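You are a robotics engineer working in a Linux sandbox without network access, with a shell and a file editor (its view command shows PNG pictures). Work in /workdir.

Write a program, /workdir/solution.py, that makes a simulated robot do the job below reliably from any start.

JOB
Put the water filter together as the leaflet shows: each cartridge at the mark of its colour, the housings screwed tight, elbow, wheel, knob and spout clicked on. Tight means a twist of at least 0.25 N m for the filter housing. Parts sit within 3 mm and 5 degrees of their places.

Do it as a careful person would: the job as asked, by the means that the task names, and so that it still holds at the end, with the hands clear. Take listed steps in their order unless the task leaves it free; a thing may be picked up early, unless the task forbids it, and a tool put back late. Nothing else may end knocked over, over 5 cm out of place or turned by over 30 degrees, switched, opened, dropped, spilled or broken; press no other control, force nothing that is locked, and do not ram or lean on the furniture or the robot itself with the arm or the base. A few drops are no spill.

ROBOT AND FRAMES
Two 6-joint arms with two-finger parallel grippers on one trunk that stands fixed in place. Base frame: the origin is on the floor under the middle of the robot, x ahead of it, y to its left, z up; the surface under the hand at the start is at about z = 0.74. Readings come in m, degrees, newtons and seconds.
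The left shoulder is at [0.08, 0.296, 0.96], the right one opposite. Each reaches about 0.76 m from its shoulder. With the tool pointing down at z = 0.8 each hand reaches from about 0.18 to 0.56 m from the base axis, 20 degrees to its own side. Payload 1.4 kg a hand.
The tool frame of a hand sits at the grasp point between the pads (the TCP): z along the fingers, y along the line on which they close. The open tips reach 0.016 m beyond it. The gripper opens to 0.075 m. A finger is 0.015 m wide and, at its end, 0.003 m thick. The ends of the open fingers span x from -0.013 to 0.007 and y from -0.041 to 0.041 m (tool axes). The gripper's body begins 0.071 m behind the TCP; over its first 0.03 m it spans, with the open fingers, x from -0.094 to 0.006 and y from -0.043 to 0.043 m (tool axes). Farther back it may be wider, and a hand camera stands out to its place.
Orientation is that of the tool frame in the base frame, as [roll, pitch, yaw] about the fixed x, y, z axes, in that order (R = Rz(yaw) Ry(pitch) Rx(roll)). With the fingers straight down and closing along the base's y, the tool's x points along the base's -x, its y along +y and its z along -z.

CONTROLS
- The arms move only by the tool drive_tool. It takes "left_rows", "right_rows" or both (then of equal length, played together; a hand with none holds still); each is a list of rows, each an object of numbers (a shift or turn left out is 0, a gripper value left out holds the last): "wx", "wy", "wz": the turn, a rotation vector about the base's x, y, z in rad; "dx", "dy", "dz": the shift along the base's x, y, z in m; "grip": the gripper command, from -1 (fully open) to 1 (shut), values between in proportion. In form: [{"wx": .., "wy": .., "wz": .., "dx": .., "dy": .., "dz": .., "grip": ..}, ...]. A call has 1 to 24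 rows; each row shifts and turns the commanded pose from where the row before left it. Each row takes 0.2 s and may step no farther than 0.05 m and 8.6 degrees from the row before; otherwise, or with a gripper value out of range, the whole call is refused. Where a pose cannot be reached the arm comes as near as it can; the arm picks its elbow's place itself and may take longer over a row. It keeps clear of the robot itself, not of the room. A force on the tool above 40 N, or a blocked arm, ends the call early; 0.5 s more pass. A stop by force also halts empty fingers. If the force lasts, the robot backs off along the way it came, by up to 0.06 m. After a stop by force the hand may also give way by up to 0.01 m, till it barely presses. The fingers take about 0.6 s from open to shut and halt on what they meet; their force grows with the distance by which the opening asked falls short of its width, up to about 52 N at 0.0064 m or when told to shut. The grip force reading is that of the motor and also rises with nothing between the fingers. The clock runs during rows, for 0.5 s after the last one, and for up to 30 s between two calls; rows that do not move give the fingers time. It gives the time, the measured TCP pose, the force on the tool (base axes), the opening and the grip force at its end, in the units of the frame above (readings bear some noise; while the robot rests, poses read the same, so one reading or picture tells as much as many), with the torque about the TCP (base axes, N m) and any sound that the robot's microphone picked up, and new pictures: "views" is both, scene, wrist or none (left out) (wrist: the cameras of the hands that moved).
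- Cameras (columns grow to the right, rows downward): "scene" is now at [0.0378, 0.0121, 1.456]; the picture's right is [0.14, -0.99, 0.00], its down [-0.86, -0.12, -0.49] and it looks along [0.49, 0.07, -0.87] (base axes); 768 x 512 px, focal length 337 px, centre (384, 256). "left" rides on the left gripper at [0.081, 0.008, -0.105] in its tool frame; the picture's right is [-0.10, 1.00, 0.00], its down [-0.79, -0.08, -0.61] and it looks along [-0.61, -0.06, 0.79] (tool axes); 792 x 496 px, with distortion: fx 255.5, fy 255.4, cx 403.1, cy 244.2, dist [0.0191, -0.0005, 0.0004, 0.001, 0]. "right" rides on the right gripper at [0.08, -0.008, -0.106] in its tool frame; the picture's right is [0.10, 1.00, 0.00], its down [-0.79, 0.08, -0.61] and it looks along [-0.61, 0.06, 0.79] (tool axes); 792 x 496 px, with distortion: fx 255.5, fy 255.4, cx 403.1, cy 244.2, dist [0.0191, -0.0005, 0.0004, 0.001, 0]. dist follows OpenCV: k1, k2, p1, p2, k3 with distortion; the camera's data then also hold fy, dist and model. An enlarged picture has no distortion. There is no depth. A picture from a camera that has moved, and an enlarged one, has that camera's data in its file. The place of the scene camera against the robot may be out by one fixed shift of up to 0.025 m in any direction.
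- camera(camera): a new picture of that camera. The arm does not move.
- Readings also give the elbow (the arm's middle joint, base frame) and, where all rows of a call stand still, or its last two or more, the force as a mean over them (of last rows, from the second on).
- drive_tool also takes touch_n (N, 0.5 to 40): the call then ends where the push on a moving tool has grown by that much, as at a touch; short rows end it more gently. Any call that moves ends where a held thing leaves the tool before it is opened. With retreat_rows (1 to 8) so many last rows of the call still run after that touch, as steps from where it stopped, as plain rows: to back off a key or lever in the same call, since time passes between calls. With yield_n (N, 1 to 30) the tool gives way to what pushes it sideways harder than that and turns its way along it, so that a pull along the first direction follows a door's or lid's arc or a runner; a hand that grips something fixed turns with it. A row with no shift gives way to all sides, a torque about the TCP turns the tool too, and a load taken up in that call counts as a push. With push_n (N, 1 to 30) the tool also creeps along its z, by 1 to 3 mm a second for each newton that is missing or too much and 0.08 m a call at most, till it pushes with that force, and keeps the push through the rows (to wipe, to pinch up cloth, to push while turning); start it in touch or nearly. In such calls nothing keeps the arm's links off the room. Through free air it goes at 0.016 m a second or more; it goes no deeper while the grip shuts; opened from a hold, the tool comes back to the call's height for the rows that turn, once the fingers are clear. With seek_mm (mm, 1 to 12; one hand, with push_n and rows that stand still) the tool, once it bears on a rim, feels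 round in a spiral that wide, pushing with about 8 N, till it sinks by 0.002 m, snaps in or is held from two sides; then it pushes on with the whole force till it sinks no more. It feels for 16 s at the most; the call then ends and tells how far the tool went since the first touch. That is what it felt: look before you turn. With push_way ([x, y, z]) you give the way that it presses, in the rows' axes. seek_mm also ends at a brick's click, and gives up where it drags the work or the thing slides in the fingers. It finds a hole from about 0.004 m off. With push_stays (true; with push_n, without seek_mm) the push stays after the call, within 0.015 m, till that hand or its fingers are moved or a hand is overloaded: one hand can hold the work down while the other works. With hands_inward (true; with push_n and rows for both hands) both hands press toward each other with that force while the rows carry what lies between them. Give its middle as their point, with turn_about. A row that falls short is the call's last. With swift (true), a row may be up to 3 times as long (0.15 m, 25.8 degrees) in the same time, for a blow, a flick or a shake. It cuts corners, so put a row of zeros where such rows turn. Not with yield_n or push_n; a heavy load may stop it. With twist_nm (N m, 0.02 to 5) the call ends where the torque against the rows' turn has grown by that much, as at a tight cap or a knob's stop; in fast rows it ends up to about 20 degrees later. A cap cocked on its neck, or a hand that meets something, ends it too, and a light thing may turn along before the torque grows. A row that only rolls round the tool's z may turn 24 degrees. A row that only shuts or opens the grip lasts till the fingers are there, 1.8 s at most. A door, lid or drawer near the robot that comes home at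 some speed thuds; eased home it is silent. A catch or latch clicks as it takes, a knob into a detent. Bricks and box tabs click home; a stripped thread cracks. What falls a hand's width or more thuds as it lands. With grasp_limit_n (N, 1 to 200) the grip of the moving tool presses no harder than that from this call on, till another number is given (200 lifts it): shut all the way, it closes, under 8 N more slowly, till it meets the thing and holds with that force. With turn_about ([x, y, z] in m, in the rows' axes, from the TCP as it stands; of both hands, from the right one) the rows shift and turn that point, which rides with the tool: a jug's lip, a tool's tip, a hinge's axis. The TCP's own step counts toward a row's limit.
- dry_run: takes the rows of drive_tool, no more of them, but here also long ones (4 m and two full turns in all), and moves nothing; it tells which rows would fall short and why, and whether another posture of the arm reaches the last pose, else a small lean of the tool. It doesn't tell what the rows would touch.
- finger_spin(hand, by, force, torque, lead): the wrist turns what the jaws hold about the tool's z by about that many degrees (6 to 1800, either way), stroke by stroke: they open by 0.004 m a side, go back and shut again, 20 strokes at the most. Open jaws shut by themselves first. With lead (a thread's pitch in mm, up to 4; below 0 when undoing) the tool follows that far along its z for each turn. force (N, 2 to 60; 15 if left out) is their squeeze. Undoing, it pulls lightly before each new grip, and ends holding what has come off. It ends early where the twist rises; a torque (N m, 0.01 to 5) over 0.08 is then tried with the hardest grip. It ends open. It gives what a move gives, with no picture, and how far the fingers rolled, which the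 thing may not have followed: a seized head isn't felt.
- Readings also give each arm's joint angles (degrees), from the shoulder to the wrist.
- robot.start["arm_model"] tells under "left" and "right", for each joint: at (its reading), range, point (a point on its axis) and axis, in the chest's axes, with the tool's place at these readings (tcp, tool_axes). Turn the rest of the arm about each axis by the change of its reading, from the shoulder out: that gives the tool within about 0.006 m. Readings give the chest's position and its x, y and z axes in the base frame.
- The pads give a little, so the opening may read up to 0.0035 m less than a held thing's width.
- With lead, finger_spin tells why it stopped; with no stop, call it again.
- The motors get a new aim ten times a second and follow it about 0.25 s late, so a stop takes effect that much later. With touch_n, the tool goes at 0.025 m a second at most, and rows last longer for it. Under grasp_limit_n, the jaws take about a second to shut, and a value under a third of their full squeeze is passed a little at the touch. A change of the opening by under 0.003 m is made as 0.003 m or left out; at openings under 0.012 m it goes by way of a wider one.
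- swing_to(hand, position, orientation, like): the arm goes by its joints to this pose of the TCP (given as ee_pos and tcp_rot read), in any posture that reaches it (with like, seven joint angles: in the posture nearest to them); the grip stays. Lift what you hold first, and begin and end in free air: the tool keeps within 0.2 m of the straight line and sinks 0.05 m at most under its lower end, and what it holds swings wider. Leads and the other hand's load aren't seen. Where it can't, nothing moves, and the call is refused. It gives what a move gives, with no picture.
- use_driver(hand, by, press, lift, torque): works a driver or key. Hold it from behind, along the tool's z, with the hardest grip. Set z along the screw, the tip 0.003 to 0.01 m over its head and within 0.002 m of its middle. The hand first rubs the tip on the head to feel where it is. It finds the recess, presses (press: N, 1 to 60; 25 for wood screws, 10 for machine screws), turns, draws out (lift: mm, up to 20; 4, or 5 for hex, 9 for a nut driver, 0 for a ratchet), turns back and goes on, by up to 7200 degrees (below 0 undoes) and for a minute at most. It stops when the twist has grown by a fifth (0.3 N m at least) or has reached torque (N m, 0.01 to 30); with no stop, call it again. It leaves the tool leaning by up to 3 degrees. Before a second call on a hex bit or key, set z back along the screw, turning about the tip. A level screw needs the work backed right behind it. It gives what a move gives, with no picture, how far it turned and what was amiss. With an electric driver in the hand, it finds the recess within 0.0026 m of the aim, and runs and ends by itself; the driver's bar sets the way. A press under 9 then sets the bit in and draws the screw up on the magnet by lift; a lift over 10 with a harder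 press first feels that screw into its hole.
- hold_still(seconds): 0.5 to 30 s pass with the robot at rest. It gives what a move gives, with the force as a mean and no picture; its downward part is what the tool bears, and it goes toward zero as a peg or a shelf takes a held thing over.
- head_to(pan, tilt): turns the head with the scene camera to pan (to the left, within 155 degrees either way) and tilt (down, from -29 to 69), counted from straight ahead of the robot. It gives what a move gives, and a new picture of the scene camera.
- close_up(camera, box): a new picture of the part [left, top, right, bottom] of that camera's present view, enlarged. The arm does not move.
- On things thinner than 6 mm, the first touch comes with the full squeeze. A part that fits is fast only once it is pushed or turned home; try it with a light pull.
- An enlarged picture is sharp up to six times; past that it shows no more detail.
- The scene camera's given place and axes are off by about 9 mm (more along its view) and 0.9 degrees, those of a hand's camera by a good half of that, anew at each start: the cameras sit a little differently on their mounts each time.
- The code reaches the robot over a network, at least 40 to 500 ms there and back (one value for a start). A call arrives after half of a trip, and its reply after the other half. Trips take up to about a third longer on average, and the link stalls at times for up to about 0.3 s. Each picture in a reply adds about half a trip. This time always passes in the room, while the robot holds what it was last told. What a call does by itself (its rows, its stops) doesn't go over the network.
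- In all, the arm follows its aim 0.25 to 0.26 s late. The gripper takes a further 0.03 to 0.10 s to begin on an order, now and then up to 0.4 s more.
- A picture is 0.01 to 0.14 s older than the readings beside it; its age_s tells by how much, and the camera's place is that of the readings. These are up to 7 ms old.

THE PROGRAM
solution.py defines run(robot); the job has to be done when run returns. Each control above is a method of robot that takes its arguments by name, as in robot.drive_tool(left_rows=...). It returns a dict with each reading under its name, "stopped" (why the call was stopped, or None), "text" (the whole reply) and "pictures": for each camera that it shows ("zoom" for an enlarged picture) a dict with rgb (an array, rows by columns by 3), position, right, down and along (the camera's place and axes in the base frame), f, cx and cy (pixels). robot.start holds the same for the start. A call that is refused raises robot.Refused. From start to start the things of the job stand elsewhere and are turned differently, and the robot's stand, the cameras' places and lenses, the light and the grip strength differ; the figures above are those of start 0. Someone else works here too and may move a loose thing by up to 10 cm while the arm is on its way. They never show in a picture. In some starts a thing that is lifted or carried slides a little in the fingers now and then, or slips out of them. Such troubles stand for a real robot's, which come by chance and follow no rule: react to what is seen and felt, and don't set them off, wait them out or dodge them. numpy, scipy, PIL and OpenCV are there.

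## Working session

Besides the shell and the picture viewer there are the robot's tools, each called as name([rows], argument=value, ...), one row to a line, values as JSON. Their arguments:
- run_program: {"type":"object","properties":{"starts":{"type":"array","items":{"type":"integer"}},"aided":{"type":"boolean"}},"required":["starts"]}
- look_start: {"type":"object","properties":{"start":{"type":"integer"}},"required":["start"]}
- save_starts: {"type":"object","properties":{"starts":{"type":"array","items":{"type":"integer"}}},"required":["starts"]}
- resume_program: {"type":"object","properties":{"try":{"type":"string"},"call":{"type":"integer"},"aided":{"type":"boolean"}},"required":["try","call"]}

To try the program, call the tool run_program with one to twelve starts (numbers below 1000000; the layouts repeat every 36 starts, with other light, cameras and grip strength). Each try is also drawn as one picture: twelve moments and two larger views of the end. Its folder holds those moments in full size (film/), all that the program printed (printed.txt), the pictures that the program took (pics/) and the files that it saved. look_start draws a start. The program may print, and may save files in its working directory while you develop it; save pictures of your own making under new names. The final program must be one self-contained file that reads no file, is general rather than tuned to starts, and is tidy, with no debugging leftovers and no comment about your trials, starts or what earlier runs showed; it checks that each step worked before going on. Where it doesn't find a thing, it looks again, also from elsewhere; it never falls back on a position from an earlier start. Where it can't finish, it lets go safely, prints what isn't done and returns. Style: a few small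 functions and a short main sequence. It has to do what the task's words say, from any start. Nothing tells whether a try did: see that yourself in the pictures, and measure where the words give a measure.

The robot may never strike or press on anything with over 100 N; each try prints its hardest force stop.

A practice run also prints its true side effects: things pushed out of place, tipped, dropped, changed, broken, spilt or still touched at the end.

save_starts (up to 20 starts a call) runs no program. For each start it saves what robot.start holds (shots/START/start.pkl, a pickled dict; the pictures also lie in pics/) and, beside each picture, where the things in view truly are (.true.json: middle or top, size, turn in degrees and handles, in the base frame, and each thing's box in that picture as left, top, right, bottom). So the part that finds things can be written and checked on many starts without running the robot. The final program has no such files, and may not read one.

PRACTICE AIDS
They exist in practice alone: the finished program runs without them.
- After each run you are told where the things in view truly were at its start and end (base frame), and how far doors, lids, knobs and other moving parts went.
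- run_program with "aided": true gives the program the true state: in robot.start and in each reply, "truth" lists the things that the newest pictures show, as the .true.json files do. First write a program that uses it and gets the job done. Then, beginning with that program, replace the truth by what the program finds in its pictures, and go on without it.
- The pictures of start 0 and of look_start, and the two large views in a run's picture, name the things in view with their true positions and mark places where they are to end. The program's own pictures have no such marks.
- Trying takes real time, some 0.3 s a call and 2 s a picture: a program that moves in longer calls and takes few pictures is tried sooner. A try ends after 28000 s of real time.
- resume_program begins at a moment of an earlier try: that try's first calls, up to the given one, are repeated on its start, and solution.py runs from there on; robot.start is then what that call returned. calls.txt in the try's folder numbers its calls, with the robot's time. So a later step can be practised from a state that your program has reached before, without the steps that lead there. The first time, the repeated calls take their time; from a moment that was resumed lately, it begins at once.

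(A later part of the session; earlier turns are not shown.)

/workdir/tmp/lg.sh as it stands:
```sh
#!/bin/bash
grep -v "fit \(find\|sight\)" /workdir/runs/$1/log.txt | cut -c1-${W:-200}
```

```bash
cd /workdir && grep -c "'snap'" runs/03[0-6]*/log.txt | awk -F: '{s+=$2} END {print s}'; grep -H "pop" runs/03[0-6]*/log.txt | cut -c1-150; W=190 tmp/lg.sh 036_start359 | grep -v "  fit" | sed -n '/STEP 12/,$p' | grep -v "   down\|coaxed\|   relaxed" | head -70; echo; W=190 tmp/lg.sh 036_start343 | awk -F'[[ ]' '$2>=420 && $2<=500' | head -60
```

```text
182
runs/030_start217/log.txt:[917 1448s]   !! drive_tool None {'heard': 'pop'}
runs/030_start222/log.txt:[901 1197s]   !! drive_tool None {'heard': 'pop'}
runs/031_start261/log.txt:[230 315s]   !! drive_tool None {'heard': 'pop'}
runs/032_start237/log.txt:[1773 2504s]   !! drive_tool None {'heard': 'pop'}
runs/034_start239/log.txt:[1154 1922s]   !! drive_tool None {'heard': 'pop'}
runs/034_start244/log.txt:[1213 1682s]   !! drive_tool None {'heard': 'pop'}
runs/034_start246/log.txt:[1196 1592s]   !! drive_tool None {'heard': 'pop'}
runs/036_start332/log.txt:[1074 2000s]   !! drive_tool None {'heard': 'pop'}
runs/036_start345/log.txt:[968 1428s]   !! drive_tool None {'heard': 'pop'}
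runs/036_start359/log.txt:[1336 2228s]   !! drive_tool None {'heard': 'pop'}
[1096 1725s] === STEP 12 spout
[1100 1725s] take spout right h-24 l58 [ 0.  0. 54.]
[1108 1768s] gripped spout 16.6 err [-1.36  0.24 -0.92]
[1111 1773s] bring True h-4 l61 [ 0.59 -0.2   0.78]
[1127 1807s] match_turn best 0.0 [(0.6, 20, -0.2, 0.89), (0.88, 32, 0.6, 1.06), (0.71, 21, -0.3, 0.83), (0.21, 67, -0.4, 0.84)] TRUE {}
[1128 1816s] trued TRUE {}
[1143 1831s] lined up off [-0.38 -1.49 38.66] tilt [-0.45  0.46 -0.08] F [ 0.1 -0.1 -2.3] M [ 0.06 -0.02  0.  ] w 16.3
[1156 1864s] match_turn best -2.0 [(0.6, 25, -2.7, 1.21), (0.68, 34, -1.2, 1.33), (0.0, 0, -2.0, 1.5), (0.31, 71, -1.9, 0.84)] TRUE {}
[1157 1873s] trued TRUE {}
[1173 1889s] lined up off [ 0.04 -2.92 38.73] tilt [-0.42 -0.05 -0.06] F [-0.1 -0.7 -1.4] M [ 0.03 -0.03  0.  ] w 16.3
[1185 1916s] match_turn best -2.0 [(0.54, 24, -1.6, 0.93), (0.57, 40, -1.2, 1.34), (0.88, 34, -0.7, 1.11), (0.23, 62, -1.8, 1.11)] TRUE {}
[1186 1925s] trued TRUE {}
[1202 1942s] lined up off [-0.44  0.49 41.61] tilt [ 0.67  0.39 -0.99] F [ 0.1  0.4 -0.8] M [ 0.01 -0.01  0.01] w 16.3
[1214 1970s] match_turn best 2.0 [(0.54, 41, 2.1, 0.96), (0.0, 0, 2.0, 1.5), (0.42, 31, 3.7, 1.25), (0.21, 70, 1.6, 1.06)] TRUE {}
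[1215 1979s] trued TRUE {}
[1231 1995s] lined up off [ 1.49 -7.   39.86] tilt [-1.49 -0.15  0.79] F [ 0.6 -0.7 -0.9] M [ 0.01 -0.03  0.03] w 16.3
[1244 2027s] match_turn best 0.0 [(0.85, 39, 0.9, 1.15), (0.0, 0, 0.0, 1.5), (0.76, 33, 0.5, 1.31), (0.16, 61, -0.8, 0.77)] TRUE {}
[1245 2035s] trued TRUE {}
[1276 2077s] match_turn best -2.0 [(0.84, 107, -2.2, 1.18), (0.88, 91, -2.3, 0.41), (0.88, 120, -2.3, 0.74), (0.81, 149, -1.5, 0.38)] TRUE {}
[1276 2077s] sight_spout 102.72414366687484 TRUE {}
[1276 2077s] swivel 102.72414366687485 right h59 l60 [ 80.   0. 119.] -104.72414366687485
[1287 2111s] gripped spout 9.0 err [-1.33 -1.46  0.67]
[1302 2147s] match_turn best -2.0 [(0.78, 67, -2.8, 0.61), (0.85, 139, -3.3, 0.62), (0.85, 143, -2.3, 1.14), (0.81, 135, -3.1, 0.25)] TRUE {}
[1302 2147s] sight_spout -5.080993827590262 TRUE {}
[1302 2147s] press grip right h-104 l-30 [ 0.  0. 54.]
[1312 2175s] gripped spout 17.0 err [-0.19  0.23  0.09]
[1315 2175s] taken again -3.2675398803856237 TRUE {}
[1327 2205s] match_turn best 0.0 [(0.75, 121, -0.4, 0.33), (0.78, 101, -0.3, 0.7), (0.7, 140, -0.6, 0.26), (0.67, 117, -0.7, 0.33)] TRUE {}
[1327 2205s] sight_spout -3.712371379369546 TRUE {}
[1328 2218s] set straight -0.02243563003000436 TRUE {}
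[1329 2220s] press 7.0 off [ 1.95 -0.35 -1.42] tilt [-0.13 -1.2   0.27] F [-2.  -0.2  7.2] M [-0.06  0.04  0.03] w 17.0
[1330 2221s] press 8.5 off [ 1.68 -0.06 -2.14] tilt [-0.02 -1.12  0.12] F [ 0.2 -1.4  9.9] M [-0.14  0.05 -0.03] w 17.0
[1331 2222s] press 10.0 off [ 2.06 -0.19 -2.24] tilt [-0.05 -1.22  0.12] F [ 1.5 -1.4 11.1] M [-0.09  0.07  0.02] w 17.0
[1332 2223s] press 11.5 off [ 2.06 -0.58 -2.63] tilt [-0.04 -1.22  0.22] F [ 3.6 -1.3 10.9] M [-0.06  0.    0.06] w 17.0
[1333 2224s] press 13.0 off [ 2.34 -1.1  -3.31] tilt [-0.06 -1.31  0.32] F [ 1.3  0.1 13.8] M [-0.07  0.05 -0.02] w 17.0
[1334 2225s]   !! drive_tool None {'heard': 'snap'}
[1334 2225s] press 14.5 off [ 2.87 -1.45 -4.67] tilt [-0.32 -1.26  0.17] F [-3.4  0.6 13.3] M [-0.12 -0.08 -0.09] w 16.6
[1336 2228s]   !! drive_tool None {'heard': 'pop'}
[1336 2228s] relaxed off [-0.01  0.72  1.5 ] tilt [-0.24 -0.55  0.7 ] F [ 5.5 -1.7  2.6] M [-0.07  0.09  0.06] w 17.0
[1338 2232s] SETBACK Setback('the spout does not sit fast') ['persist', 'mount', 'plug']
[1347 2241s] shifted spout [-3.74  0.11 -3.21]
[1358 2264s] match_turn best 0.0 [(0.76, 131, 0.3, 0.21), (0.74, 145, 1.4, 0.49), (0.81, 108, 0.4, 0.26), (0.83, 137, -0.2, 0.26)] TRUE {}
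[1358 2264s] sight_spout -1.6107014052153077 TRUE {}
[1358 2264s] press grip right h-101 l-30 [ 0.  0. 54.]
[1367 2291s] gripped spout 17.0 err [-0.62  0.39  1.2 ]
[1370 2291s] taken again -0.5315475448255912 TRUE {}
[1383 2324s] match_turn best 2.0 [(0.64, 102, 1.7, 0.72), (0.84, 131, -0.5, 0.2), (0.77, 107, 1.9, 1.16), (0.7, 116, -0.3, 0.31)] TRUE {}
[1383 2324s] sight_spout -0.7562714563527788 TRUE {}
[1384 2336s] set straight -0.12219259274610576 TRUE {}
[1385 2338s] press 7.0 off [ 2.77 -0.53 -0.95] tilt [-0.33 -0.89  0.07] F [-2.1  0.5  7.5] M [-0.05 -0.02  0.03] w 17.0
[1386 2339s] press 8.5 off [ 2.45 -0.23 -0.99] tilt [-0.   -0.67 -0.08] F [ 4.3 -1.6  9.8] M [-0.12  0.05  0.  ] w 17.0
[1387 2340s] press 10.0 off [ 2.45 -0.17 -1.87] tilt [-0.06 -0.55 -0.03] F [ 1.7 -0.6 10.1] M [-0.1   0.04 -0.01] w 17.0
[1388 2341s]   !! drive_tool None {'heard': 'snap'}
[1388 2341s] press 11.5 off [ 2.62 -0.9  -3.17] tilt [-0.08 -0.64 -0.13] F [-0.2  1.2 11.6] M [-0.11  0.09 -0.02] w 16.6
[1390 2344s] relaxed off [0.83 0.49 0.8 ] tilt [0.17 0.01 0.01] F [ 3.8 -1.9  1.9] M [-0.12  0.08  0.1 ] w 17.0
[1396 2357s] cpu 269.80074223

[421 537s]   fit look housing share 0.82 n 212 at [ 467.89 -352.42  769.43] step [ 0.07 -0.08  0.83] [ 0.01 -0.13  0.07] sd [0.44 0.12 0.3 ]
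[423 540s]   fit look housing share 0.78 n 208 at [ 468.4  -352.83  769.1 ] step [ 0.49 -0.14 -0.31] [-0.    0.02 -0.26] sd [0.42 0.11 0.21]
[425 544s] gripped housing 54.3 err [ 0.67 -0.05 -0.06]
[428 548s] bring True h154 l-60 [0.5  0.04 0.79]
[431 558s]   fit look_at_base base share 0.11 n 99 at [527.09 -59.29 740.01] step [8.33 3.58 0.  ] [-0.   -0.    4.98] sd [2.2  0.85 0.1 ]
[432 558s]   fit look_at_base base share 0.70 n 70 at [512.43 -66.4  740.34] step [ 2.18 -2.61  0.22] [-0.06 -0.02  0.06] sd [0.15 0.34 1.21]
[433 558s]   fit look_in_hand housing share 0.77 n 190 at [500.8  39.1 888.4] step [-0.35  0.21 -3.6 ] [ 0.68  1.69 -0.02] sd [0.13 0.12 0.45]
[433 558s]   fit look_in_hand housing share 0.75 n 194 at [500.62  39.54 887.11] step [-0.13  0.07 -4.93] [ 1.11  1.99 -0.04] sd [0.13 0.1  0.44]
[433 558s] bring True h154 l-62 [0.5  0.04 0.79]
[435 561s]   fit look_at_base base share 0.13 n 94 at [526.11 -65.02 740.01] step [6.27 0.66 0.  ] [-0.   -0.    4.27] sd [3.27 1.3  0.1 ]
[436 561s]   fit look_at_base base share 0.46 n 78 at [512.08 -66.44 740.33] step [-0.13  0.02  0.24] [-0.05 -0.02 -0.14] sd [0.16 0.41 1.03]
[436 561s] SETBACK Setback('the base is not where it was') ['persist', 'mount', 'screw', 'stand', 'fetch', 'look_at_base']
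[442 566s]   fit strayed base share 0.10 n 100 at [516.09 -66.03 740.31] step [3.61 0.49 0.31] [-0.23 -0.07 10.13] sd [2.4  1.63 0.97]
[443 566s]   fit strayed base share 0.20 n 100 at [558.32 -46.99 740.03] step [45.89 19.44  0.03] [-0.04  0.   15.46] sd [2.28 2.95 1.  ]
[444 566s]   fit strayed base share 0.11 n 100 at [515.92 -65.7  740.29] step [3.46 0.81 0.28] [-0.2  -0.05 10.08] sd [1.98 1.57 0.97]
[445 566s]   fit strayed seal rest share 1.00 n 93 at [281.16 -60.29 739.76] step [-0.24  1.05 -0.3 ] [-0.05  0.21 -0.12] sd [0.32 0.34 0.97]
[446 566s]   fit strayed spout block share 0.67 n 107 at [ 549.93 -343.38  739.16] step [-0.01  0.16 -0.12] [ 0.09  0.02 -0.  ] sd [0.69 0.51 0.9 ]
[447 566s]   fit strayed housing share 0.88 n 157 at [ 445.9  -560.72  770.5 ] step [-0.08  0.18  0.2 ] [-0.17 -0.02  0.01] sd [0.51 0.7  0.87]
[448 566s]   fit strayed housing share 0.84 n 208 at [ 247.78 -483.72  770.41] step [ 0.06 -0.01  0.21] [-0.04 -0.25 -0.11] sd [0.3  0.57 0.76]
[449 566s]   fit strayed wheel share 0.90 n 60 at [279.78 124.26 739.84] step [ 0.01  0.08 -0.02] [-0.02  0.   -0.  ] sd [0.36 0.24 0.98]
[450 566s]   fit strayed knob share 0.00 n 0 at [ 349.04 -242.17  739.91] step [0. 0. 0.] [-0.  0.  0.] sd [3. 3. 1.]
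[451 566s]   fit strayed spout share 0.82 n 131 at [ 551.99 -343.68  743.59] step [ 0.01  0.04 -0.13] [-0.   -0.11  0.09] sd [0.78 0.59 0.89]
[452 566s]   fit strayed elbow share 0.86 n 58 at [424.05 250.   750.1 ] step [-0.03  0.06  0.04] [ 0.01  0.   -0.06] sd [0.54 0.4  0.97]
[453 566s]   fit strayed base share 0.14 n 98 at [516.27 -67.13 740.37] step [ 3.79 -0.6   0.37] [-0.25 -0.08  9.64] sd [2.44 1.59 0.97]
[454 566s]   fit strayed base share 0.17 n 100 at [560.19 -47.45 740.04] step [47.76 18.98  0.04] [-0.06 -0.01 14.83] sd [2.84 2.54 1.  ]
[455 566s]   fit strayed base share 0.14 n 100 at [516.13 -66.08 740.32] step [3.64 0.44 0.32] [-0.22 -0.09  9.86] sd [1.96 1.53 0.97]
[455 566s] gone ['base'] ['base'] []
[490 615s] bring True h154 l-62 [0.51 0.04 0.79]
[492 616s]   fit look_at_base base share 0.12 n 98 at [528.24 -58.26 740.01] step [8.11 3.22 0.  ] [-0.   -0.    5.09] sd [3.1  0.87 0.1 ]
[493 616s]   fit look_at_base base share 0.49 n 82 at [511.46 -64.09 740.73] step [ 0.06 -1.62  0.59] [-0.08 -0.03  0.05] sd [0.16 0.33 1.02]
[493 616s] SETBACK Setback('the base is not where it was') ['persist', 'mount', 'screw', 'stand', 'fetch', 'look_at_base']
[500 640s]   fit look_in_hand housing share 0.57 n 190 at [387.9  206.35 794.85] step [1.56 1.98 0.37] [ 1.65 -0.95  0.22] sd [0.27 0.52 0.2 ]
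[500 640s]   fit look_in_hand housing share 0.78 n 195 at [389.97 208.9  795.48] step [ 2.91  4.93 -0.87] [ 2.84 -1.68 -0.4 ] sd [0.23 0.42 0.24]
```

```bash
cd /workdir && W=190 tmp/lg.sh 036_start329 | awk -F'[[ ]' '$2>=690 && $2<=800' | grep -v "strayed\|   down" | head -70; W=250 tmp/lg.sh 036_start341 | awk -F'[[ ]' '$2>=1280 && $2<=1285'
```

```text
[690 1181s] gripped housing 35.9 err [-0.89 -1.   -0.4 ]
[692 1189s]    turned -78 torque 0.09 False [ 0.66 -0.32 -0.34 -0.51 -0.02  0.  ] [ 5.9 -2.2  2.5] [-0.14  0.42  0.12]
[696 1198s] gripped housing 35.9 err [-1.12 -0.57 -0.46]
[698 1205s]   !! drive_tool stopped in row 3 (left hand): the torque grew by the amount asked; the commanded pose is now the measured one {}
[698 1205s]    turned -75 torque -0.08 True [ 1.04 -1.1   0.3  -0.03 -0.15 -0.  ] [1.2 0.1 0.8] [ 0.03 -0.06 -0.07]
[699 1206s]    step -77.7 -75.8 torque 0.32 [-2.3 -0.8  3.2] [ 0.05 -0.12  0.31]
[700 1208s]    step -80.2 -77.8 torque 0.54 [-3.3 -0.9  3.1] [ 0.11 -0.15  0.52]
[704 1214s]   fit look_at_base base share 0.87 n 165 at [592.79   0.22 740.  ] step [-0.02 -0.   -0.  ] [0.   0.   0.01] sd [0.25 0.18 0.1 ]
[705 1214s]   fit look_at_base base share 0.97 n 34 at [592.37  -1.02 739.81] step [-0.35 -1.26 -0.17] [ 0.03  0.09 -0.08] sd [1.01 0.34 0.71]
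[706 1214s]   fit look housing share 0.87 n 217 at [588.41  13.39 778.79] step [-0.34 -1.28 -0.4 ] [ 0.14 -0.57 -0.  ] sd [0.22 0.14 0.16]
[706 1214s] measured off [ 1.14 -0.67  3.79] tilt [ 0.59 -0.02 -0.  ] F [-2.5  1.9 -0.4] M [-0.02 -0.01 -0.04] w 52.8
[708 1221s] checkpoint 8 call 708
[708 1221s] === STEP 8 housing
[716 1221s] take housing right h20 l30 [ 0.  0. 76.]
[721 1243s]   fit look housing share 0.87 n 210 at [ 445.23 -399.93  770.79] step [ 0.27 -1.52  0.86] [ 0.13 -0.38  0.35] sd [0.36 0.18 0.29]
[723 1246s]   fit look housing share 0.77 n 206 at [ 444.72 -399.65  770.21] step [-0.51  0.27 -0.45] [-0.04  0.12  0.01] sd [0.35 0.18 0.18]
[725 1251s] gripped housing 54.1 err [-0.83 -0.78  0.09]
[728 1256s] bring True h-94 l-60 [ 0.61 -0.07  0.79]
[731 1265s]   fit look_at_base base share 0.86 n 235 at [592.81   0.26 740.  ] step [-0.01  0.03  0.01] [-0.    0.   -0.02] sd [0.19 0.13 0.1 ]
[732 1265s]   fit look_at_base base share 0.97 n 58 at [593.19  -0.14 740.24] step [ 0.23 -0.43  0.26] [-0.03  0.05 -0.16] sd [0.15 0.14 0.59]
[733 1265s]   fit look_in_hand housing share 0.74 n 170 at [613.06 -72.31 891.08] step [0.04 0.49 0.33] [ 0.24  0.1  -0.  ] sd [0.09 0.17 0.39]
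[733 1265s]   fit look_in_hand housing share 0.74 n 172 at [612.99 -72.56 891.08] step [0.02 0.44 0.32] [ 0.09  0.14 -0.  ] sd [0.09 0.17 0.42]
[733 1265s] SETBACK Setback('the right arm cannot reach there') ['persist', 'mount', 'screw', 'stand', 'hover', 'line_up', 'glide']
[744 1271s] bring True h-95 l-60 [ 0.61 -0.07  0.79]
[746 1278s]   fit look_at_base base share 0.89 n 235 at [592.79   0.25 740.  ] step [-0.2   0.45  0.01] [-0.    0.    0.16] sd [0.19 0.13 0.1 ]
[747 1278s]   fit look_at_base base share 0.98 n 54 at [591.47  -0.08 739.85] step [-1.47 -0.37 -0.15] [-0.03  0.1  -0.2 ] sd [0.17 0.14 0.6 ]
[748 1278s]   fit look_in_hand housing share 0.77 n 170 at [613.91 -69.5  891.11] step [0.02 0.47 0.29] [ 0.22  0.13 -0.  ] sd [0.09 0.18 0.39]
[748 1278s]   fit look_in_hand housing share 0.69 n 174 at [614.36 -70.79 891.32] step [0.08 0.18 0.47] [-0.53 -0.17 -0.  ] sd [0.09 0.19 0.42]
[748 1278s] SETBACK Setback('the right arm cannot reach there') ['persist', 'mount', 'screw', 'stand', 'hover', 'line_up', 'glide']
[754 1298s]   fit look_in_hand housing share 0.86 n 177 at [ 417.46 -498.98  766.2 ] step [0.15 0.09 0.42] [-0.17  0.32 -0.  ] sd [0.14 0.12 0.38]
[754 1298s]   fit look_in_hand housing share 0.85 n 177 at [ 417.43 -499.04  766.26] step [0.13 0.07 0.48] [-0.19  0.32 -0.  ] sd [0.15 0.13 0.41]
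[768 1317s]   fit look housing share 0.85 n 209 at [ 421.2  -501.32  742.17] step [ 0.78 -0.24  2.17] [-0.37  0.74  0.  ] sd [0.18 0.17 0.6 ]
[773 1323s] shifted housing [ 1.57  3.2  -0.11]
[777 1323s] take housing right h-30 l60 [ 0.  0. 76.]
[780 1336s]   fit look housing share 0.87 n 188 at [ 423.92 -499.62  742.97] step [ 0.54 -1.37  0.9 ] [-0.13 -0.58  0.09] sd [0.64 0.34 0.17]
[782 1339s]   fit look housing share 0.82 n 221 at [ 423.54 -501.02  742.34] step [-0.21 -1.44 -0.62] [ 0.03  0.17 -0.  ] sd [0.2  0.13 0.09]
[784 1344s] gripped housing 55.699999999999996 err [ 0.48  0.2  -0.26]
[787 1350s] bring True h21 l60 [ 0.61 -0.07  0.79]
[789 1355s]   fit look_at_base base share 0.83 n 208 at [592.83   0.27 740.01] step [1.58 0.41 0.01] [-0.    0.    0.19] sd [0.21 0.15 0.1 ]
[790 1355s]   fit look_at_base base share 0.00 n 0 at [592.83   0.27 740.01] step [0. 0. 0.] [-0. -0.  0.] sd [1.3 1.3 1.3]
[791 1355s]   fit look_in_hand housing share 0.93 n 195 at [608.56 -73.02 891.93] step [0.29 0.15 0.38] [0.17 0.02 0.  ] sd [0.2  0.15 0.09]
[791 1355s]   fit look_in_hand housing share 0.92 n 196 at [608.56 -73.01 891.93] step [0.31 0.15 0.38] [0.17 0.03 0.  ] sd [0.21 0.16 0.09]
[793 1359s]   fit look_at_base base share 0.84 n 196 at [592.8    0.25 740.  ] step [-0.02 -0.01  0.01] [-0.  0.  0.] sd [0.23 0.15 0.1 ]
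[794 1359s]   fit look_at_base base share 0.00 n 0 at [592.8    0.25 740.  ] step [ 0.  0. -0.] [-0.  0.  0.] sd [1.3 1.3 1.3]
[795 1359s]   fit look_in_hand housing share 0.90 n 194 at [612.91 -68.84 876.84] step [0.23 0.11 0.3 ] [0.   0.31 0.  ] sd [0.2  0.15 0.09]
[795 1359s]   fit look_in_hand housing share 0.89 n 195 at [612.84 -68.87 876.83] step [0.27 0.12 0.3 ] [-0.03  0.4   0.  ] sd [0.21 0.16 0.09]
[795 1359s] lined up off [ 1.96  0.74 89.33] tilt [ 0.02 -0.02 -0.14] F [ 0.  -1.1 -0.2] M [0.02 0.06 0.01] w 55.7
[797 1364s] hovers off [ 0.28  0.66 85.02] tilt [ 0.02 -0.07 -0.03] F [-0.1  0.2 -0.8] M [-0.01 -0.01  0.01] w 55.7
[800 1368s]   fit look_at_base base share 0.91 n 147 at [592.74   0.29 740.  ] step [-0.08  0.03  0.  ] [ 0.    0.   -0.02] sd [0.27 0.18 0.1 ]
[1280 1688s] match_turn best 2.0 [(0.82, 139, 1.9, 0.81), (0.87, 122, 2.1, 1.02), (0.78, 138, 2.4, 0.47), (0.76, 126, 1.1, 0.41)] TRUE {}
[1280 1688s] sight_spout 121.88793872530742 TRUE {}
[1280 1688s] swivel 121.88793872530742 right h56 l75 [ 80.   0. 119.] -110.12261220027325
[1284 1710s]   fit look spout share 0.84 n 189 at [ 680.12 -162.08  776.24] step [ 0.37 -0.57  1.24] [-0.95  1.03  2.32] sd [0.59 1.86 0.37]
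[1284 1710s] SETBACK Setback('the right arm cannot reach there') ['persist', 'mount', 'plug', 'take_again', 'swivel', 'approach', 'glide']
```

```bash
cd /workdir && wc -l src/*.py && cat src/job.py
```

```text
  190 src/arm.py
  171 src/geom.py
  401 src/job.py
  217 src/parts.py
  220 src/plan.py
  193 src/survey.py
  333 src/vision.py
  295 src/work.py
 2020 total


# ---------------------------------------------------------------- keeping track of things

CLUTTER = Shape(box((150, 900), (-800, 800), (0, 920))), np.eye(4)
GAZE = 0, 53


def unknown(cell):
    return [thing for thing in cell.things if thing.local is None]


def clear_view(cell):
    for arm in cell.arms:
        if arm.held is None:
            park(arm, CLUTTER)


def survey(cell):
    """Finds the things whose places are not known: with the head turned three ways, and then with the hands."""
    for gaze in (GAZE, (22, 50), (-22, 50)):
        if unknown(cell):
            cell.head.turn(*gaze)
            view = cell.head.whole()
            cell.outline = table_top(view) if cell.outline is None else cell.outline
        for thing in unknown(cell):
            cell.find(thing, cell.head, view)
            if thing is cell.base and thing.local is not None and not cell.head.level_known:
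                thing.put(cell.head.level(thing.X))
                view = cell.head.whole()
                cell.outline = table_top(view)
    cell.head.turn(*GAZE)
    for arm, (y, heading) in itertools.product(cell.arms, ((0.55, -0.3), (0.12, 0.2))):
        if unknown(cell) and arm.sightings and arm.held is None:
            travel(arm, pose(tool_axes(heading * SIDE[arm.name], 0.25), (0.36, y * SIDE[arm.name], 1.0)), CLUTTER)
            view = arm.whole()
            for thing in unknown(cell):
                cell.find(thing, arm, view)
            park(arm, CLUTTER)


def strayed(thing):
    """Whether the head's camera shows that a loose thing has gone. One that has only shifted is followed."""
    cell = thing.cell
    if thing.local is None or thing.fast or thing is cell.leaflet or isinstance(thing.carrier, Arm):
        return False
    for shifts, yaw in [(3, 3)] + [(35, 10), (3, 3)] * (thing is cell.base):
        view = cell.head.zoom(apply(thing.X, thing.kind.corners), 0.01 + 3 * shifts * MM)
        fit = cell.fit(thing, thing.X, [view], doubt((shifts, shifts, 3 if thing.carrier else 1), (0.5, 0.5, yaw)))
        if merit(fit) > 0.55 and norm(apply(fit.X - thing.X, thing.kind.middle)) + 0.1 * angle_between(fit.X[:3, 0], thing.X[:3, 0]) > 4 * MM:
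            say('shifted', thing.kind.name, (fit.X - thing.X)[:3, 3] / MM)
            thing.put(fit.X, thing.carrier)
        if fit.count < 25 or shifts == 3 and fit.share > (0.7 if thing is cell.base else 0.45):
            return False
    return True


def review(cell, *wanted):
    """Checks that the loose things are where they were, and looks for those that have gone or are wanted."""
    gone = [thing for thing in cell.things if strayed(thing)]
    if gone or any(thing.local is None for thing in wanted):
        clear_view(cell)
        former = {thing: (thing.local, thing.carrier) for thing in gone if strayed(thing)}
        say('gone', [thing.kind.name for thing in gone], [thing.kind.name for thing in former], [thing.kind.name for thing in unknown(cell)])
        for thing in former:
            thing.forget()
        survey(cell)
        for thing, (local, carrier) in former.items():
            if thing.local is None:
                thing.local, thing.carrier = local, carrier
            elif thing is cell.base and local[:3, 0] @ thing.X[:3, 0] < 0:
                thing.put(thing.X @ pose(rz(math.pi)))
    for thing in wanted:
        if thing.local is None:
            raise Setback(f"the {thing.kind.name} is nowhere to be seen")


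def calibrate(arm):
    """Learns where the fingers are in the hand's camera, and where that camera truly is as the arm moves."""
    cell = arm.cell
    clear_view(cell)
    review(cell, cell.base)
    X, T, arm.sightings = cell.base.X, arm.tool(), []
    view = arm.zoom(apply(T, lattice((-0.03, 0.005), (-0.055, 0.055), (-0.03, 0.016))), 0.015)
    view = View(view.picture, inv(T) @ view.T)
    fit = Fit(finger_shape(arm.width / MM), np.eye(4), [view], np.zeros(3), doubt(5, 0.4))
    if fit.share > 0.6:
        arm.sight(fit, np.eye(4), view.T, doubt(0.2, 1), True)
    marks = apply(X, lattice((-0.17, -0.1, -0.015, 0.07, 0.16), (-0.04, 0.03), DECK * MM))
    stops = lookouts(arm, marks, 8, cell.chance)
    for i in range(len(stops)):
        travel(arm, arm.tool(stops.pop(0 if i == 0 else norm(stops - arm.q).argmin())))
        view = arm.zoom(marks, 0.04)
        spread = doubt(*[(14, 3), (14, 3), (10, 2.5), (7, 1.5), (5, 1)][min(len(arm.sightings), 4)])
        fit = Fit(BASE.shape, X, [view.behind(cell.bodies(cell.base))], view.eye + 0.12 * view.T[:3, 2], spread)
        if fit.share > 0.6:
            arm.sight(fit, X, view.T, doubt(0.4, 0.1))
    park(arm)
    if len(arm.sightings) < 5 or strayed(cell.base) or (cell.base.X != X).any():
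        raise Setback(f"the {arm.name} arm could not be calibrated on the base")


def read_marks(cell):
    """Puts the cartridges in the order of the marks of their colours."""
    marks = np.array([lattice((x - 8, x, x + 8), -46, DECK) for x in NECKS]) * MM
    view = cell.head.zoom(apply(cell.base.X, marks.reshape(-1, 3)), 0.04)
    mark, deck = [np.median(sample(view.log, view.pixels(apply(cell.base.X, marks + (x, 0, 0)))), 1) for x in (0, 0.035)]
    tint = (mark - deck) @ TINT + WHITE
    say('marks', tint.round(2).tolist())
    cell.cartridges = min(itertools.permutations(cell.cartridges), key=lambda order: norm(tint - [c.kind.colour for c in order]).sum())


def back_off(arm, empty):
    """Lifts a hand clear of its work; to empty it, puts down on the table what it still holds."""
    if arm.held is not None:
        arm.jaws(0)
        listen(arm, arm.held)
        if not grips_it(arm, arm.way):
            arm.held.forget()
            arm.held = None
        elif arm.held.fast:
            let_go(arm, arm.cell.base)
    if arm.held is None and arm.squeeze > 5:
        arm.jaws(arm.width + 0.012)
    for _ in range(5):
        T = raised(arm.tool(), 0.025)
        if clearance(arm, arm.q[None], arm.width, obstacles(arm), load_of(arm))[0] > 0.025 or margin(arm.joints(T)) < 0:
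            break
        arm.glide(T)
    if empty and arm.held is not None:
        set_down(arm, Plan(arm.held, arm.held.seat, 0.02).bring(arm, aside=True)[1])


def stand_back(cell, empty=True):
    for arm in cell.arms:
        back_off(arm, empty)
    clear_view(cell)


def persist(cell, task, *args):
    """Does a task, backing off and starting anew after each setback, for a number of times."""
    for left in range(6, -1, -1):
        try:
            if left < 6:
                stand_back(cell, empty=left % 2 == 0)
            return task(*args)
        except (Setback, cell.robot.Refused, ValueError, cv2.error) as trouble:
            say('SETBACK', repr(trouble), [f.name for f in traceback.extract_tb(trouble.__traceback__)])
            snap_whole(*cell.arms, cell.head)
            if not left:
                raise Setback(trouble)


# ---------------------------------------------------------------- the leaflet's steps

PITCH, TIGHT = 3 * MM, 0.4


def inspect(arm, ring, seat):
    """Sees how a ring has landed round its neck: flat, on the rim, or hanging from it."""
    base, ring.local = arm.cell.base, raised(seat, 0.008)
    look_at_base(arm, seat)
    view = close_view(arm, ring)
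    guesses = [seat, raised(seat, 0.016), *seat @ pose(rz(circle(6))) @ shift(0, 0, 9) @ pose(rx(14 * DEG))]
    fit = max((arm.cell.fit(ring, base.X @ X, [view], doubt(2, 4)) for X in guesses), key=merit)
    report(fit, 'inspect')
    if fit.share < 0.5:
        raise Setback("the ring is not round its neck")
    ring.put(fit.X, base)
    state(arm, ring, seat, 'inspected')
    ring.fast = (ring.local - seat)[2, 3] < 3 * MM and ring.local[2, 2] > math.cos(4.5 * DEG)


def push_down(ring, seat):
    """Wipes a hanging ring's high side outwards off the neck's rim with the shut fingers; gives the arm."""
    base, (normal, middle) = ring.cell.base, ring.local[:3, 2:].T
    out = unit((seat[:3, 3] - middle - 0.01 * normal) * (1, 1, 0))
    high = middle + 0.028 * unit(out - normal * (normal @ out)) + 3.5 * MM * normal
    spot = copy.copy(ring)
    spot.local = pose(p=high + 5 * MM * UP)
    arm, way = best_hold(spot, TOUCHES)
    say('push down', arm.name, desc(spot.X @ way.T), out, (high - seat[:3, 3]) / MM)
    park(arm.cell.other(arm))
    travel(arm, above(spot.X @ way.T))
    arm.jaws(0)
    look_at_base(arm, seat)
    over, down, outside = base.X @ pose(spot.local[:3, :3], [spot.local[:3, 3], high - 5 * MM * UP, seat[:3, 3] + 0.029 * out + 0.009 * UP]) @ way.T
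    arm.settle(over, way.pad)
    snap(arm, ring.middle, 'push', 0.05)
    for T in (down, outside):
        arm.glide(T, 0.1, free=False)
        say('pushed', apply(arm.tool() - T, way.pad) / MM, arm.force)
        snap(arm, ring.middle, 'pushed', 0.05)
    arm.glide(pose(p=(over - outside)[:3, 3] * UP) @ outside)
    withdraw(arm, 0.013)
    return arm


def lay(ring, seat):
    """Lets a ring drop over its neck from just above it, and pushes it down if it hangs."""
    if ring.carrier is not ring.cell.base:
        arm, over = fetch(ring, raised(seat, 0.02), 0.004)
        fingertips = -apply(inv(ring.local), PROBES)[:, 2].min()
        hover(arm, over, max(0, fingertips - 3 * MM))
        let_go(arm, ring.cell.base)
        inspect(arm, ring, seat)
    for _ in range(3):
        if not ring.fast:
            inspect(push_down(ring, seat), ring, seat)
    if not ring.fast:
        raise Setback("the ring hangs on its neck")
    ring.local = seat


def stand(housing, seat):
    """Lowers a housing over its cartridge till it rests on the thread."""
    base = housing.cell.base
    arm, resting = fetch(housing, raised(seat, 0.0125), 0.08)
    hover(arm, resting, 0.084)
    if arm.glide(holding_at(arm, base.X @ resting, 0.03), touch_n=15):
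        raise Setback("the housing has met something on its way down")
    line_up(arm, resting, 0.024)
    descend(arm, base.X @ resting, 0.008)
    if coax(arm, base.X @ resting) > 0.011:
        raise Setback("the housing does not go down to its neck")
    let_go(arm, base)
    housing.local = resting


def turn_down(arm, housing, way, angle, pace):
    """One stroke at a housing's cap; gives the twist with which it has ended."""
    def turned():
        return bearing((inv(housing.X) @ arm.tool() @ inv(way.T))[:3, 0])

    shut(arm, housing, way)
    resists = wind(arm, housing, way, 0, angle, pace, 3, twist_nm=0.3)
    say('   turned %.0f' % (turned() / DEG), 'torque %.2f' % twist(arm, housing), resists, step_between(housing.X @ pose(rz(turned())) @ way.T, arm.tool(), apply(arm.tool(), way.pad)) / np.repeat((MM, DEG), 3), arm.force, arm.torque)
    at = turned()
    for _ in range(8 if resists else 0):
        if twist(arm, housing) < 1.25 * TIGHT and at > angle - 8 * DEG:
            wind(arm, housing, way, at, at - 2.5 * DEG, 0.3, 3)
            at -= 2.5 * DEG
            say('   step %.1f %.1f' % (at / DEG, turned() / DEG), 'torque %.2f' % twist(arm, housing), arm.force, arm.torque)
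    reached = twist(arm, housing)
    arm.press(arm.tool(), way.pad, np.zeros(3))
    arm.jaws(way.opening)
    wind(arm, housing, way, turned(), 0, 1)
    return reached


def screw(housing, seat):
    """Stands a housing on its neck and turns it by its cap, stroke by stroke, till it is down and tight."""
    if housing.carrier is not housing.cell.base:
        stand(housing, seat)
    housing.local = raised(seat, (housing.local - seat)[2, 3])
    arm, way, angle = stroke(housing, CAP_GRIPS, -120 * DEG)
    say('stroke', arm.name, desc(housing.X @ way.T), angle / DEG)
    approach(arm, housing, way)
    tight = False
    for count in range(int(-6 * 360 * DEG / angle)):
        if count % 3 == 0 or tight:
            height = measure(arm, housing, seat)[2]
        housing.local = raised(seat, max(height, 4 * MM))
        if tight:
            break
        arm.settle(housing.X @ way.T, way.pad, 2 * MM, 2)
        tight = turn_down(arm, housing, way, angle, 1 if height > 6.5 * MM else 0.5) >= TIGHT
        height += PITCH * angle / (2 * math.pi)
    withdraw(arm, way.opening)
    housing.fast = tight and height < 6.5 * MM
    if not housing.fast:
        raise Setback("the housing is not screwed down")


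def turn_on(thing, seat):
    """The angle by which a thing is turned on its seat."""
    return bearing((inv(thing.cell.base.X @ seat) @ thing.X)[:3, 0])


def sight_spout(spout, seat):
    """Sees how the spout is turned in its socket; gives whether it was seen clearly."""
    seen = match_turn(spout, look_round(spout, seat), UP, spout.X[:3, 3], 24)
    say('sight_spout', turn_on(spout, seat) / DEG, true_turn())
    return seen


def swivel(spout, seat):
    """Turns the spout, loose in its socket, till one more hold can set it right; gives the arm and the way for that."""
    for _ in range(7):
        spout.local = leaning(seat, turn_on(spout, seat), 2)
        if not sight_spout(spout, seat):
            raise Setback("the spout is not in its socket")
        yaw, angles = turn_on(spout, seat), swivels(spout, seat)
        nearest = angles[(np.abs(wrap(angles - yaw)) + 0.01 * np.abs(angles)).argmin()]
        wrong = nearest + wrap(yaw - nearest)
        if abs(wrong) < 12 * DEG:
            with suppress(Setback):
                return stroke(spout, SPOUT.grips, -wrong)[:2]
        spout.local = seat @ pose(rz(wrong))
        arm, way, angle = stroke(spout, SWIVEL_GRIPS, -wrong - math.copysign(2 * DEG, wrong))
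        say('swivel', wrong / DEG, arm.name, desc(spout.X @ way.T), way.at / MM, angle / DEG)
        spout.local = leaning(seat, wrong, 2)
        approach(arm, spout, way)
        shut(arm, spout, way)
        spout.local = seat @ pose(rz(wrong))
        wind(arm, spout, way, 0, angle, 0.5)
        spout.local = seat @ pose(rz(wrong + angle))
        withdraw(arm, way.opening)
    raise Setback("the spout does not turn")


def take_again(thing, seat):
    """Grips a part that stands loosely on its seat, and sets it straight; gives the arm."""
    arm, way = swivel(thing, seat) if thing.kind is SPOUT else best_hold(thing, thing.kind.grips)
    say('press grip', arm.name, desc(thing.X @ way.T), way.at / MM)
    take(arm, thing, way)
    look_at_base(arm, seat)
    look_in_hand(arm)
    say('taken again', turn_on(thing, seat) / DEG, true_turn())
    if thing.kind is SPOUT:
        sight_spout(thing, seat)
    arm.glide(holding_at(arm, arm.cell.base.X @ as_turned(thing, seat)), free=False)
    say('set straight', turn_on(thing, seat) / DEG, true_turn())
    return arm


def as_turned(thing, seat):
    """A seat, turned as the thing is if that is round."""
    return seat @ pose(rz(thing.kind.round * turn_on(thing, seat)))


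def plug(thing, seat, depth):
    """Puts a part on its pin or in its socket and presses it home: till it clicks, or a cartridge till it is down."""
    base, clicks = thing.cell.base, thing.kind not in CARTRIDGES
    if thing.carrier is not base:
        arm, turned = fetch(thing, seat, depth)
        insert(arm, turned, depth)
        if thing.kind is SPOUT:
            let_go(arm, base)
            thing.local = turned
    if thing.carrier is base:
        arm = take_again(thing, seat)
    seat = as_turned(thing, seat)
    push_home(arm, seat, 31 if clicks else 12)
    let_go(arm, base)
    listen(arm, thing)
    thing.local = seat
    if not clicks:
        off = measure(arm, thing, seat)
        thing.fast = norm(off[:2]) < 3 * MM and off[2] < 2.5 * MM and norm(off[3:5]) < 4.5 * DEG
    if not thing.fast:
        raise Setback(f"the {thing.kind.name} does not sit fast")
    thing.local = seat


def steps(cell):
    """The steps in the leaflet's order: what is done, with which part, and that part's seat on the base."""
    def leftwards(X):
        return X[1, 3]

    necks = [shift(x, 0, DECK) for x in NECKS]
    order = sorted(range(3), key=lambda i: leftwards(cell.base.X @ necks[i]))
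    rings, housings = [sorted(things, key=lambda thing: 0 if thing.local is None else leftwards(thing.X))
                       for things in (cell.rings, cell.housings)]
    return [*[(lay, ring, necks[i]) for ring, i in zip(rings, order)],
            *[(partial(plug, depth=0.024), cell.cartridges[i], necks[i]) for i in order],
            *[(screw, housing, necks[i]) for housing, i in zip(housings[::-1], order[::-1])],
            (partial(plug, depth=0.014), cell.elbow, shift(-170, 28, DECK) @ pose(rz(math.pi))),
            (partial(plug, depth=0.008), cell.wheel, shift(-170, -28, DECK)),
            (partial(plug, depth=0.012), cell.knob, shift(160, -28, DECK)),
            (partial(plug, depth=0.022), cell.spout, shift(160, 30, DECK) @ pose(rz(-math.pi / 2)))]


def mount(step, thing, seat):
    """Does one step, going on from where its part is now: on the table, in a hand or loose on its seat."""
    cell = thing.cell
    review(cell, thing)
    thing.seat = seat
    if not thing.fast and not isinstance(thing.carrier, Arm):
        off = inv(cell.base.X @ seat) @ thing.X
        seated = norm(off[:2, 3]) < 4 * MM + 0.15 * thing.kind.radius and off[2, 3] < 0.022 and off[2, 2] > 0.85
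        thing.put(thing.X, cell.base if seated else None)
    if not thing.fast:
        step(thing, seat)


def run(robot):
    cell = Cell(robot)
    try:
        for arm in cell.arms:
            persist(cell, calibrate, arm)
        persist(cell, survey, cell)
        read_marks(cell)
        for step in steps(cell):
            persist(cell, mount, *step)
    except Setback as trouble:
        print(f"Stopped: {trouble}.")
    with suppress(Setback):
        persist(cell, stand_back, cell)
    undone = [thing.kind.name for thing in cell.things if thing.kind.grips and not thing.fast]
    print("Not mounted: " + ", ".join(undone) if undone else "The water filter is put together.")
```

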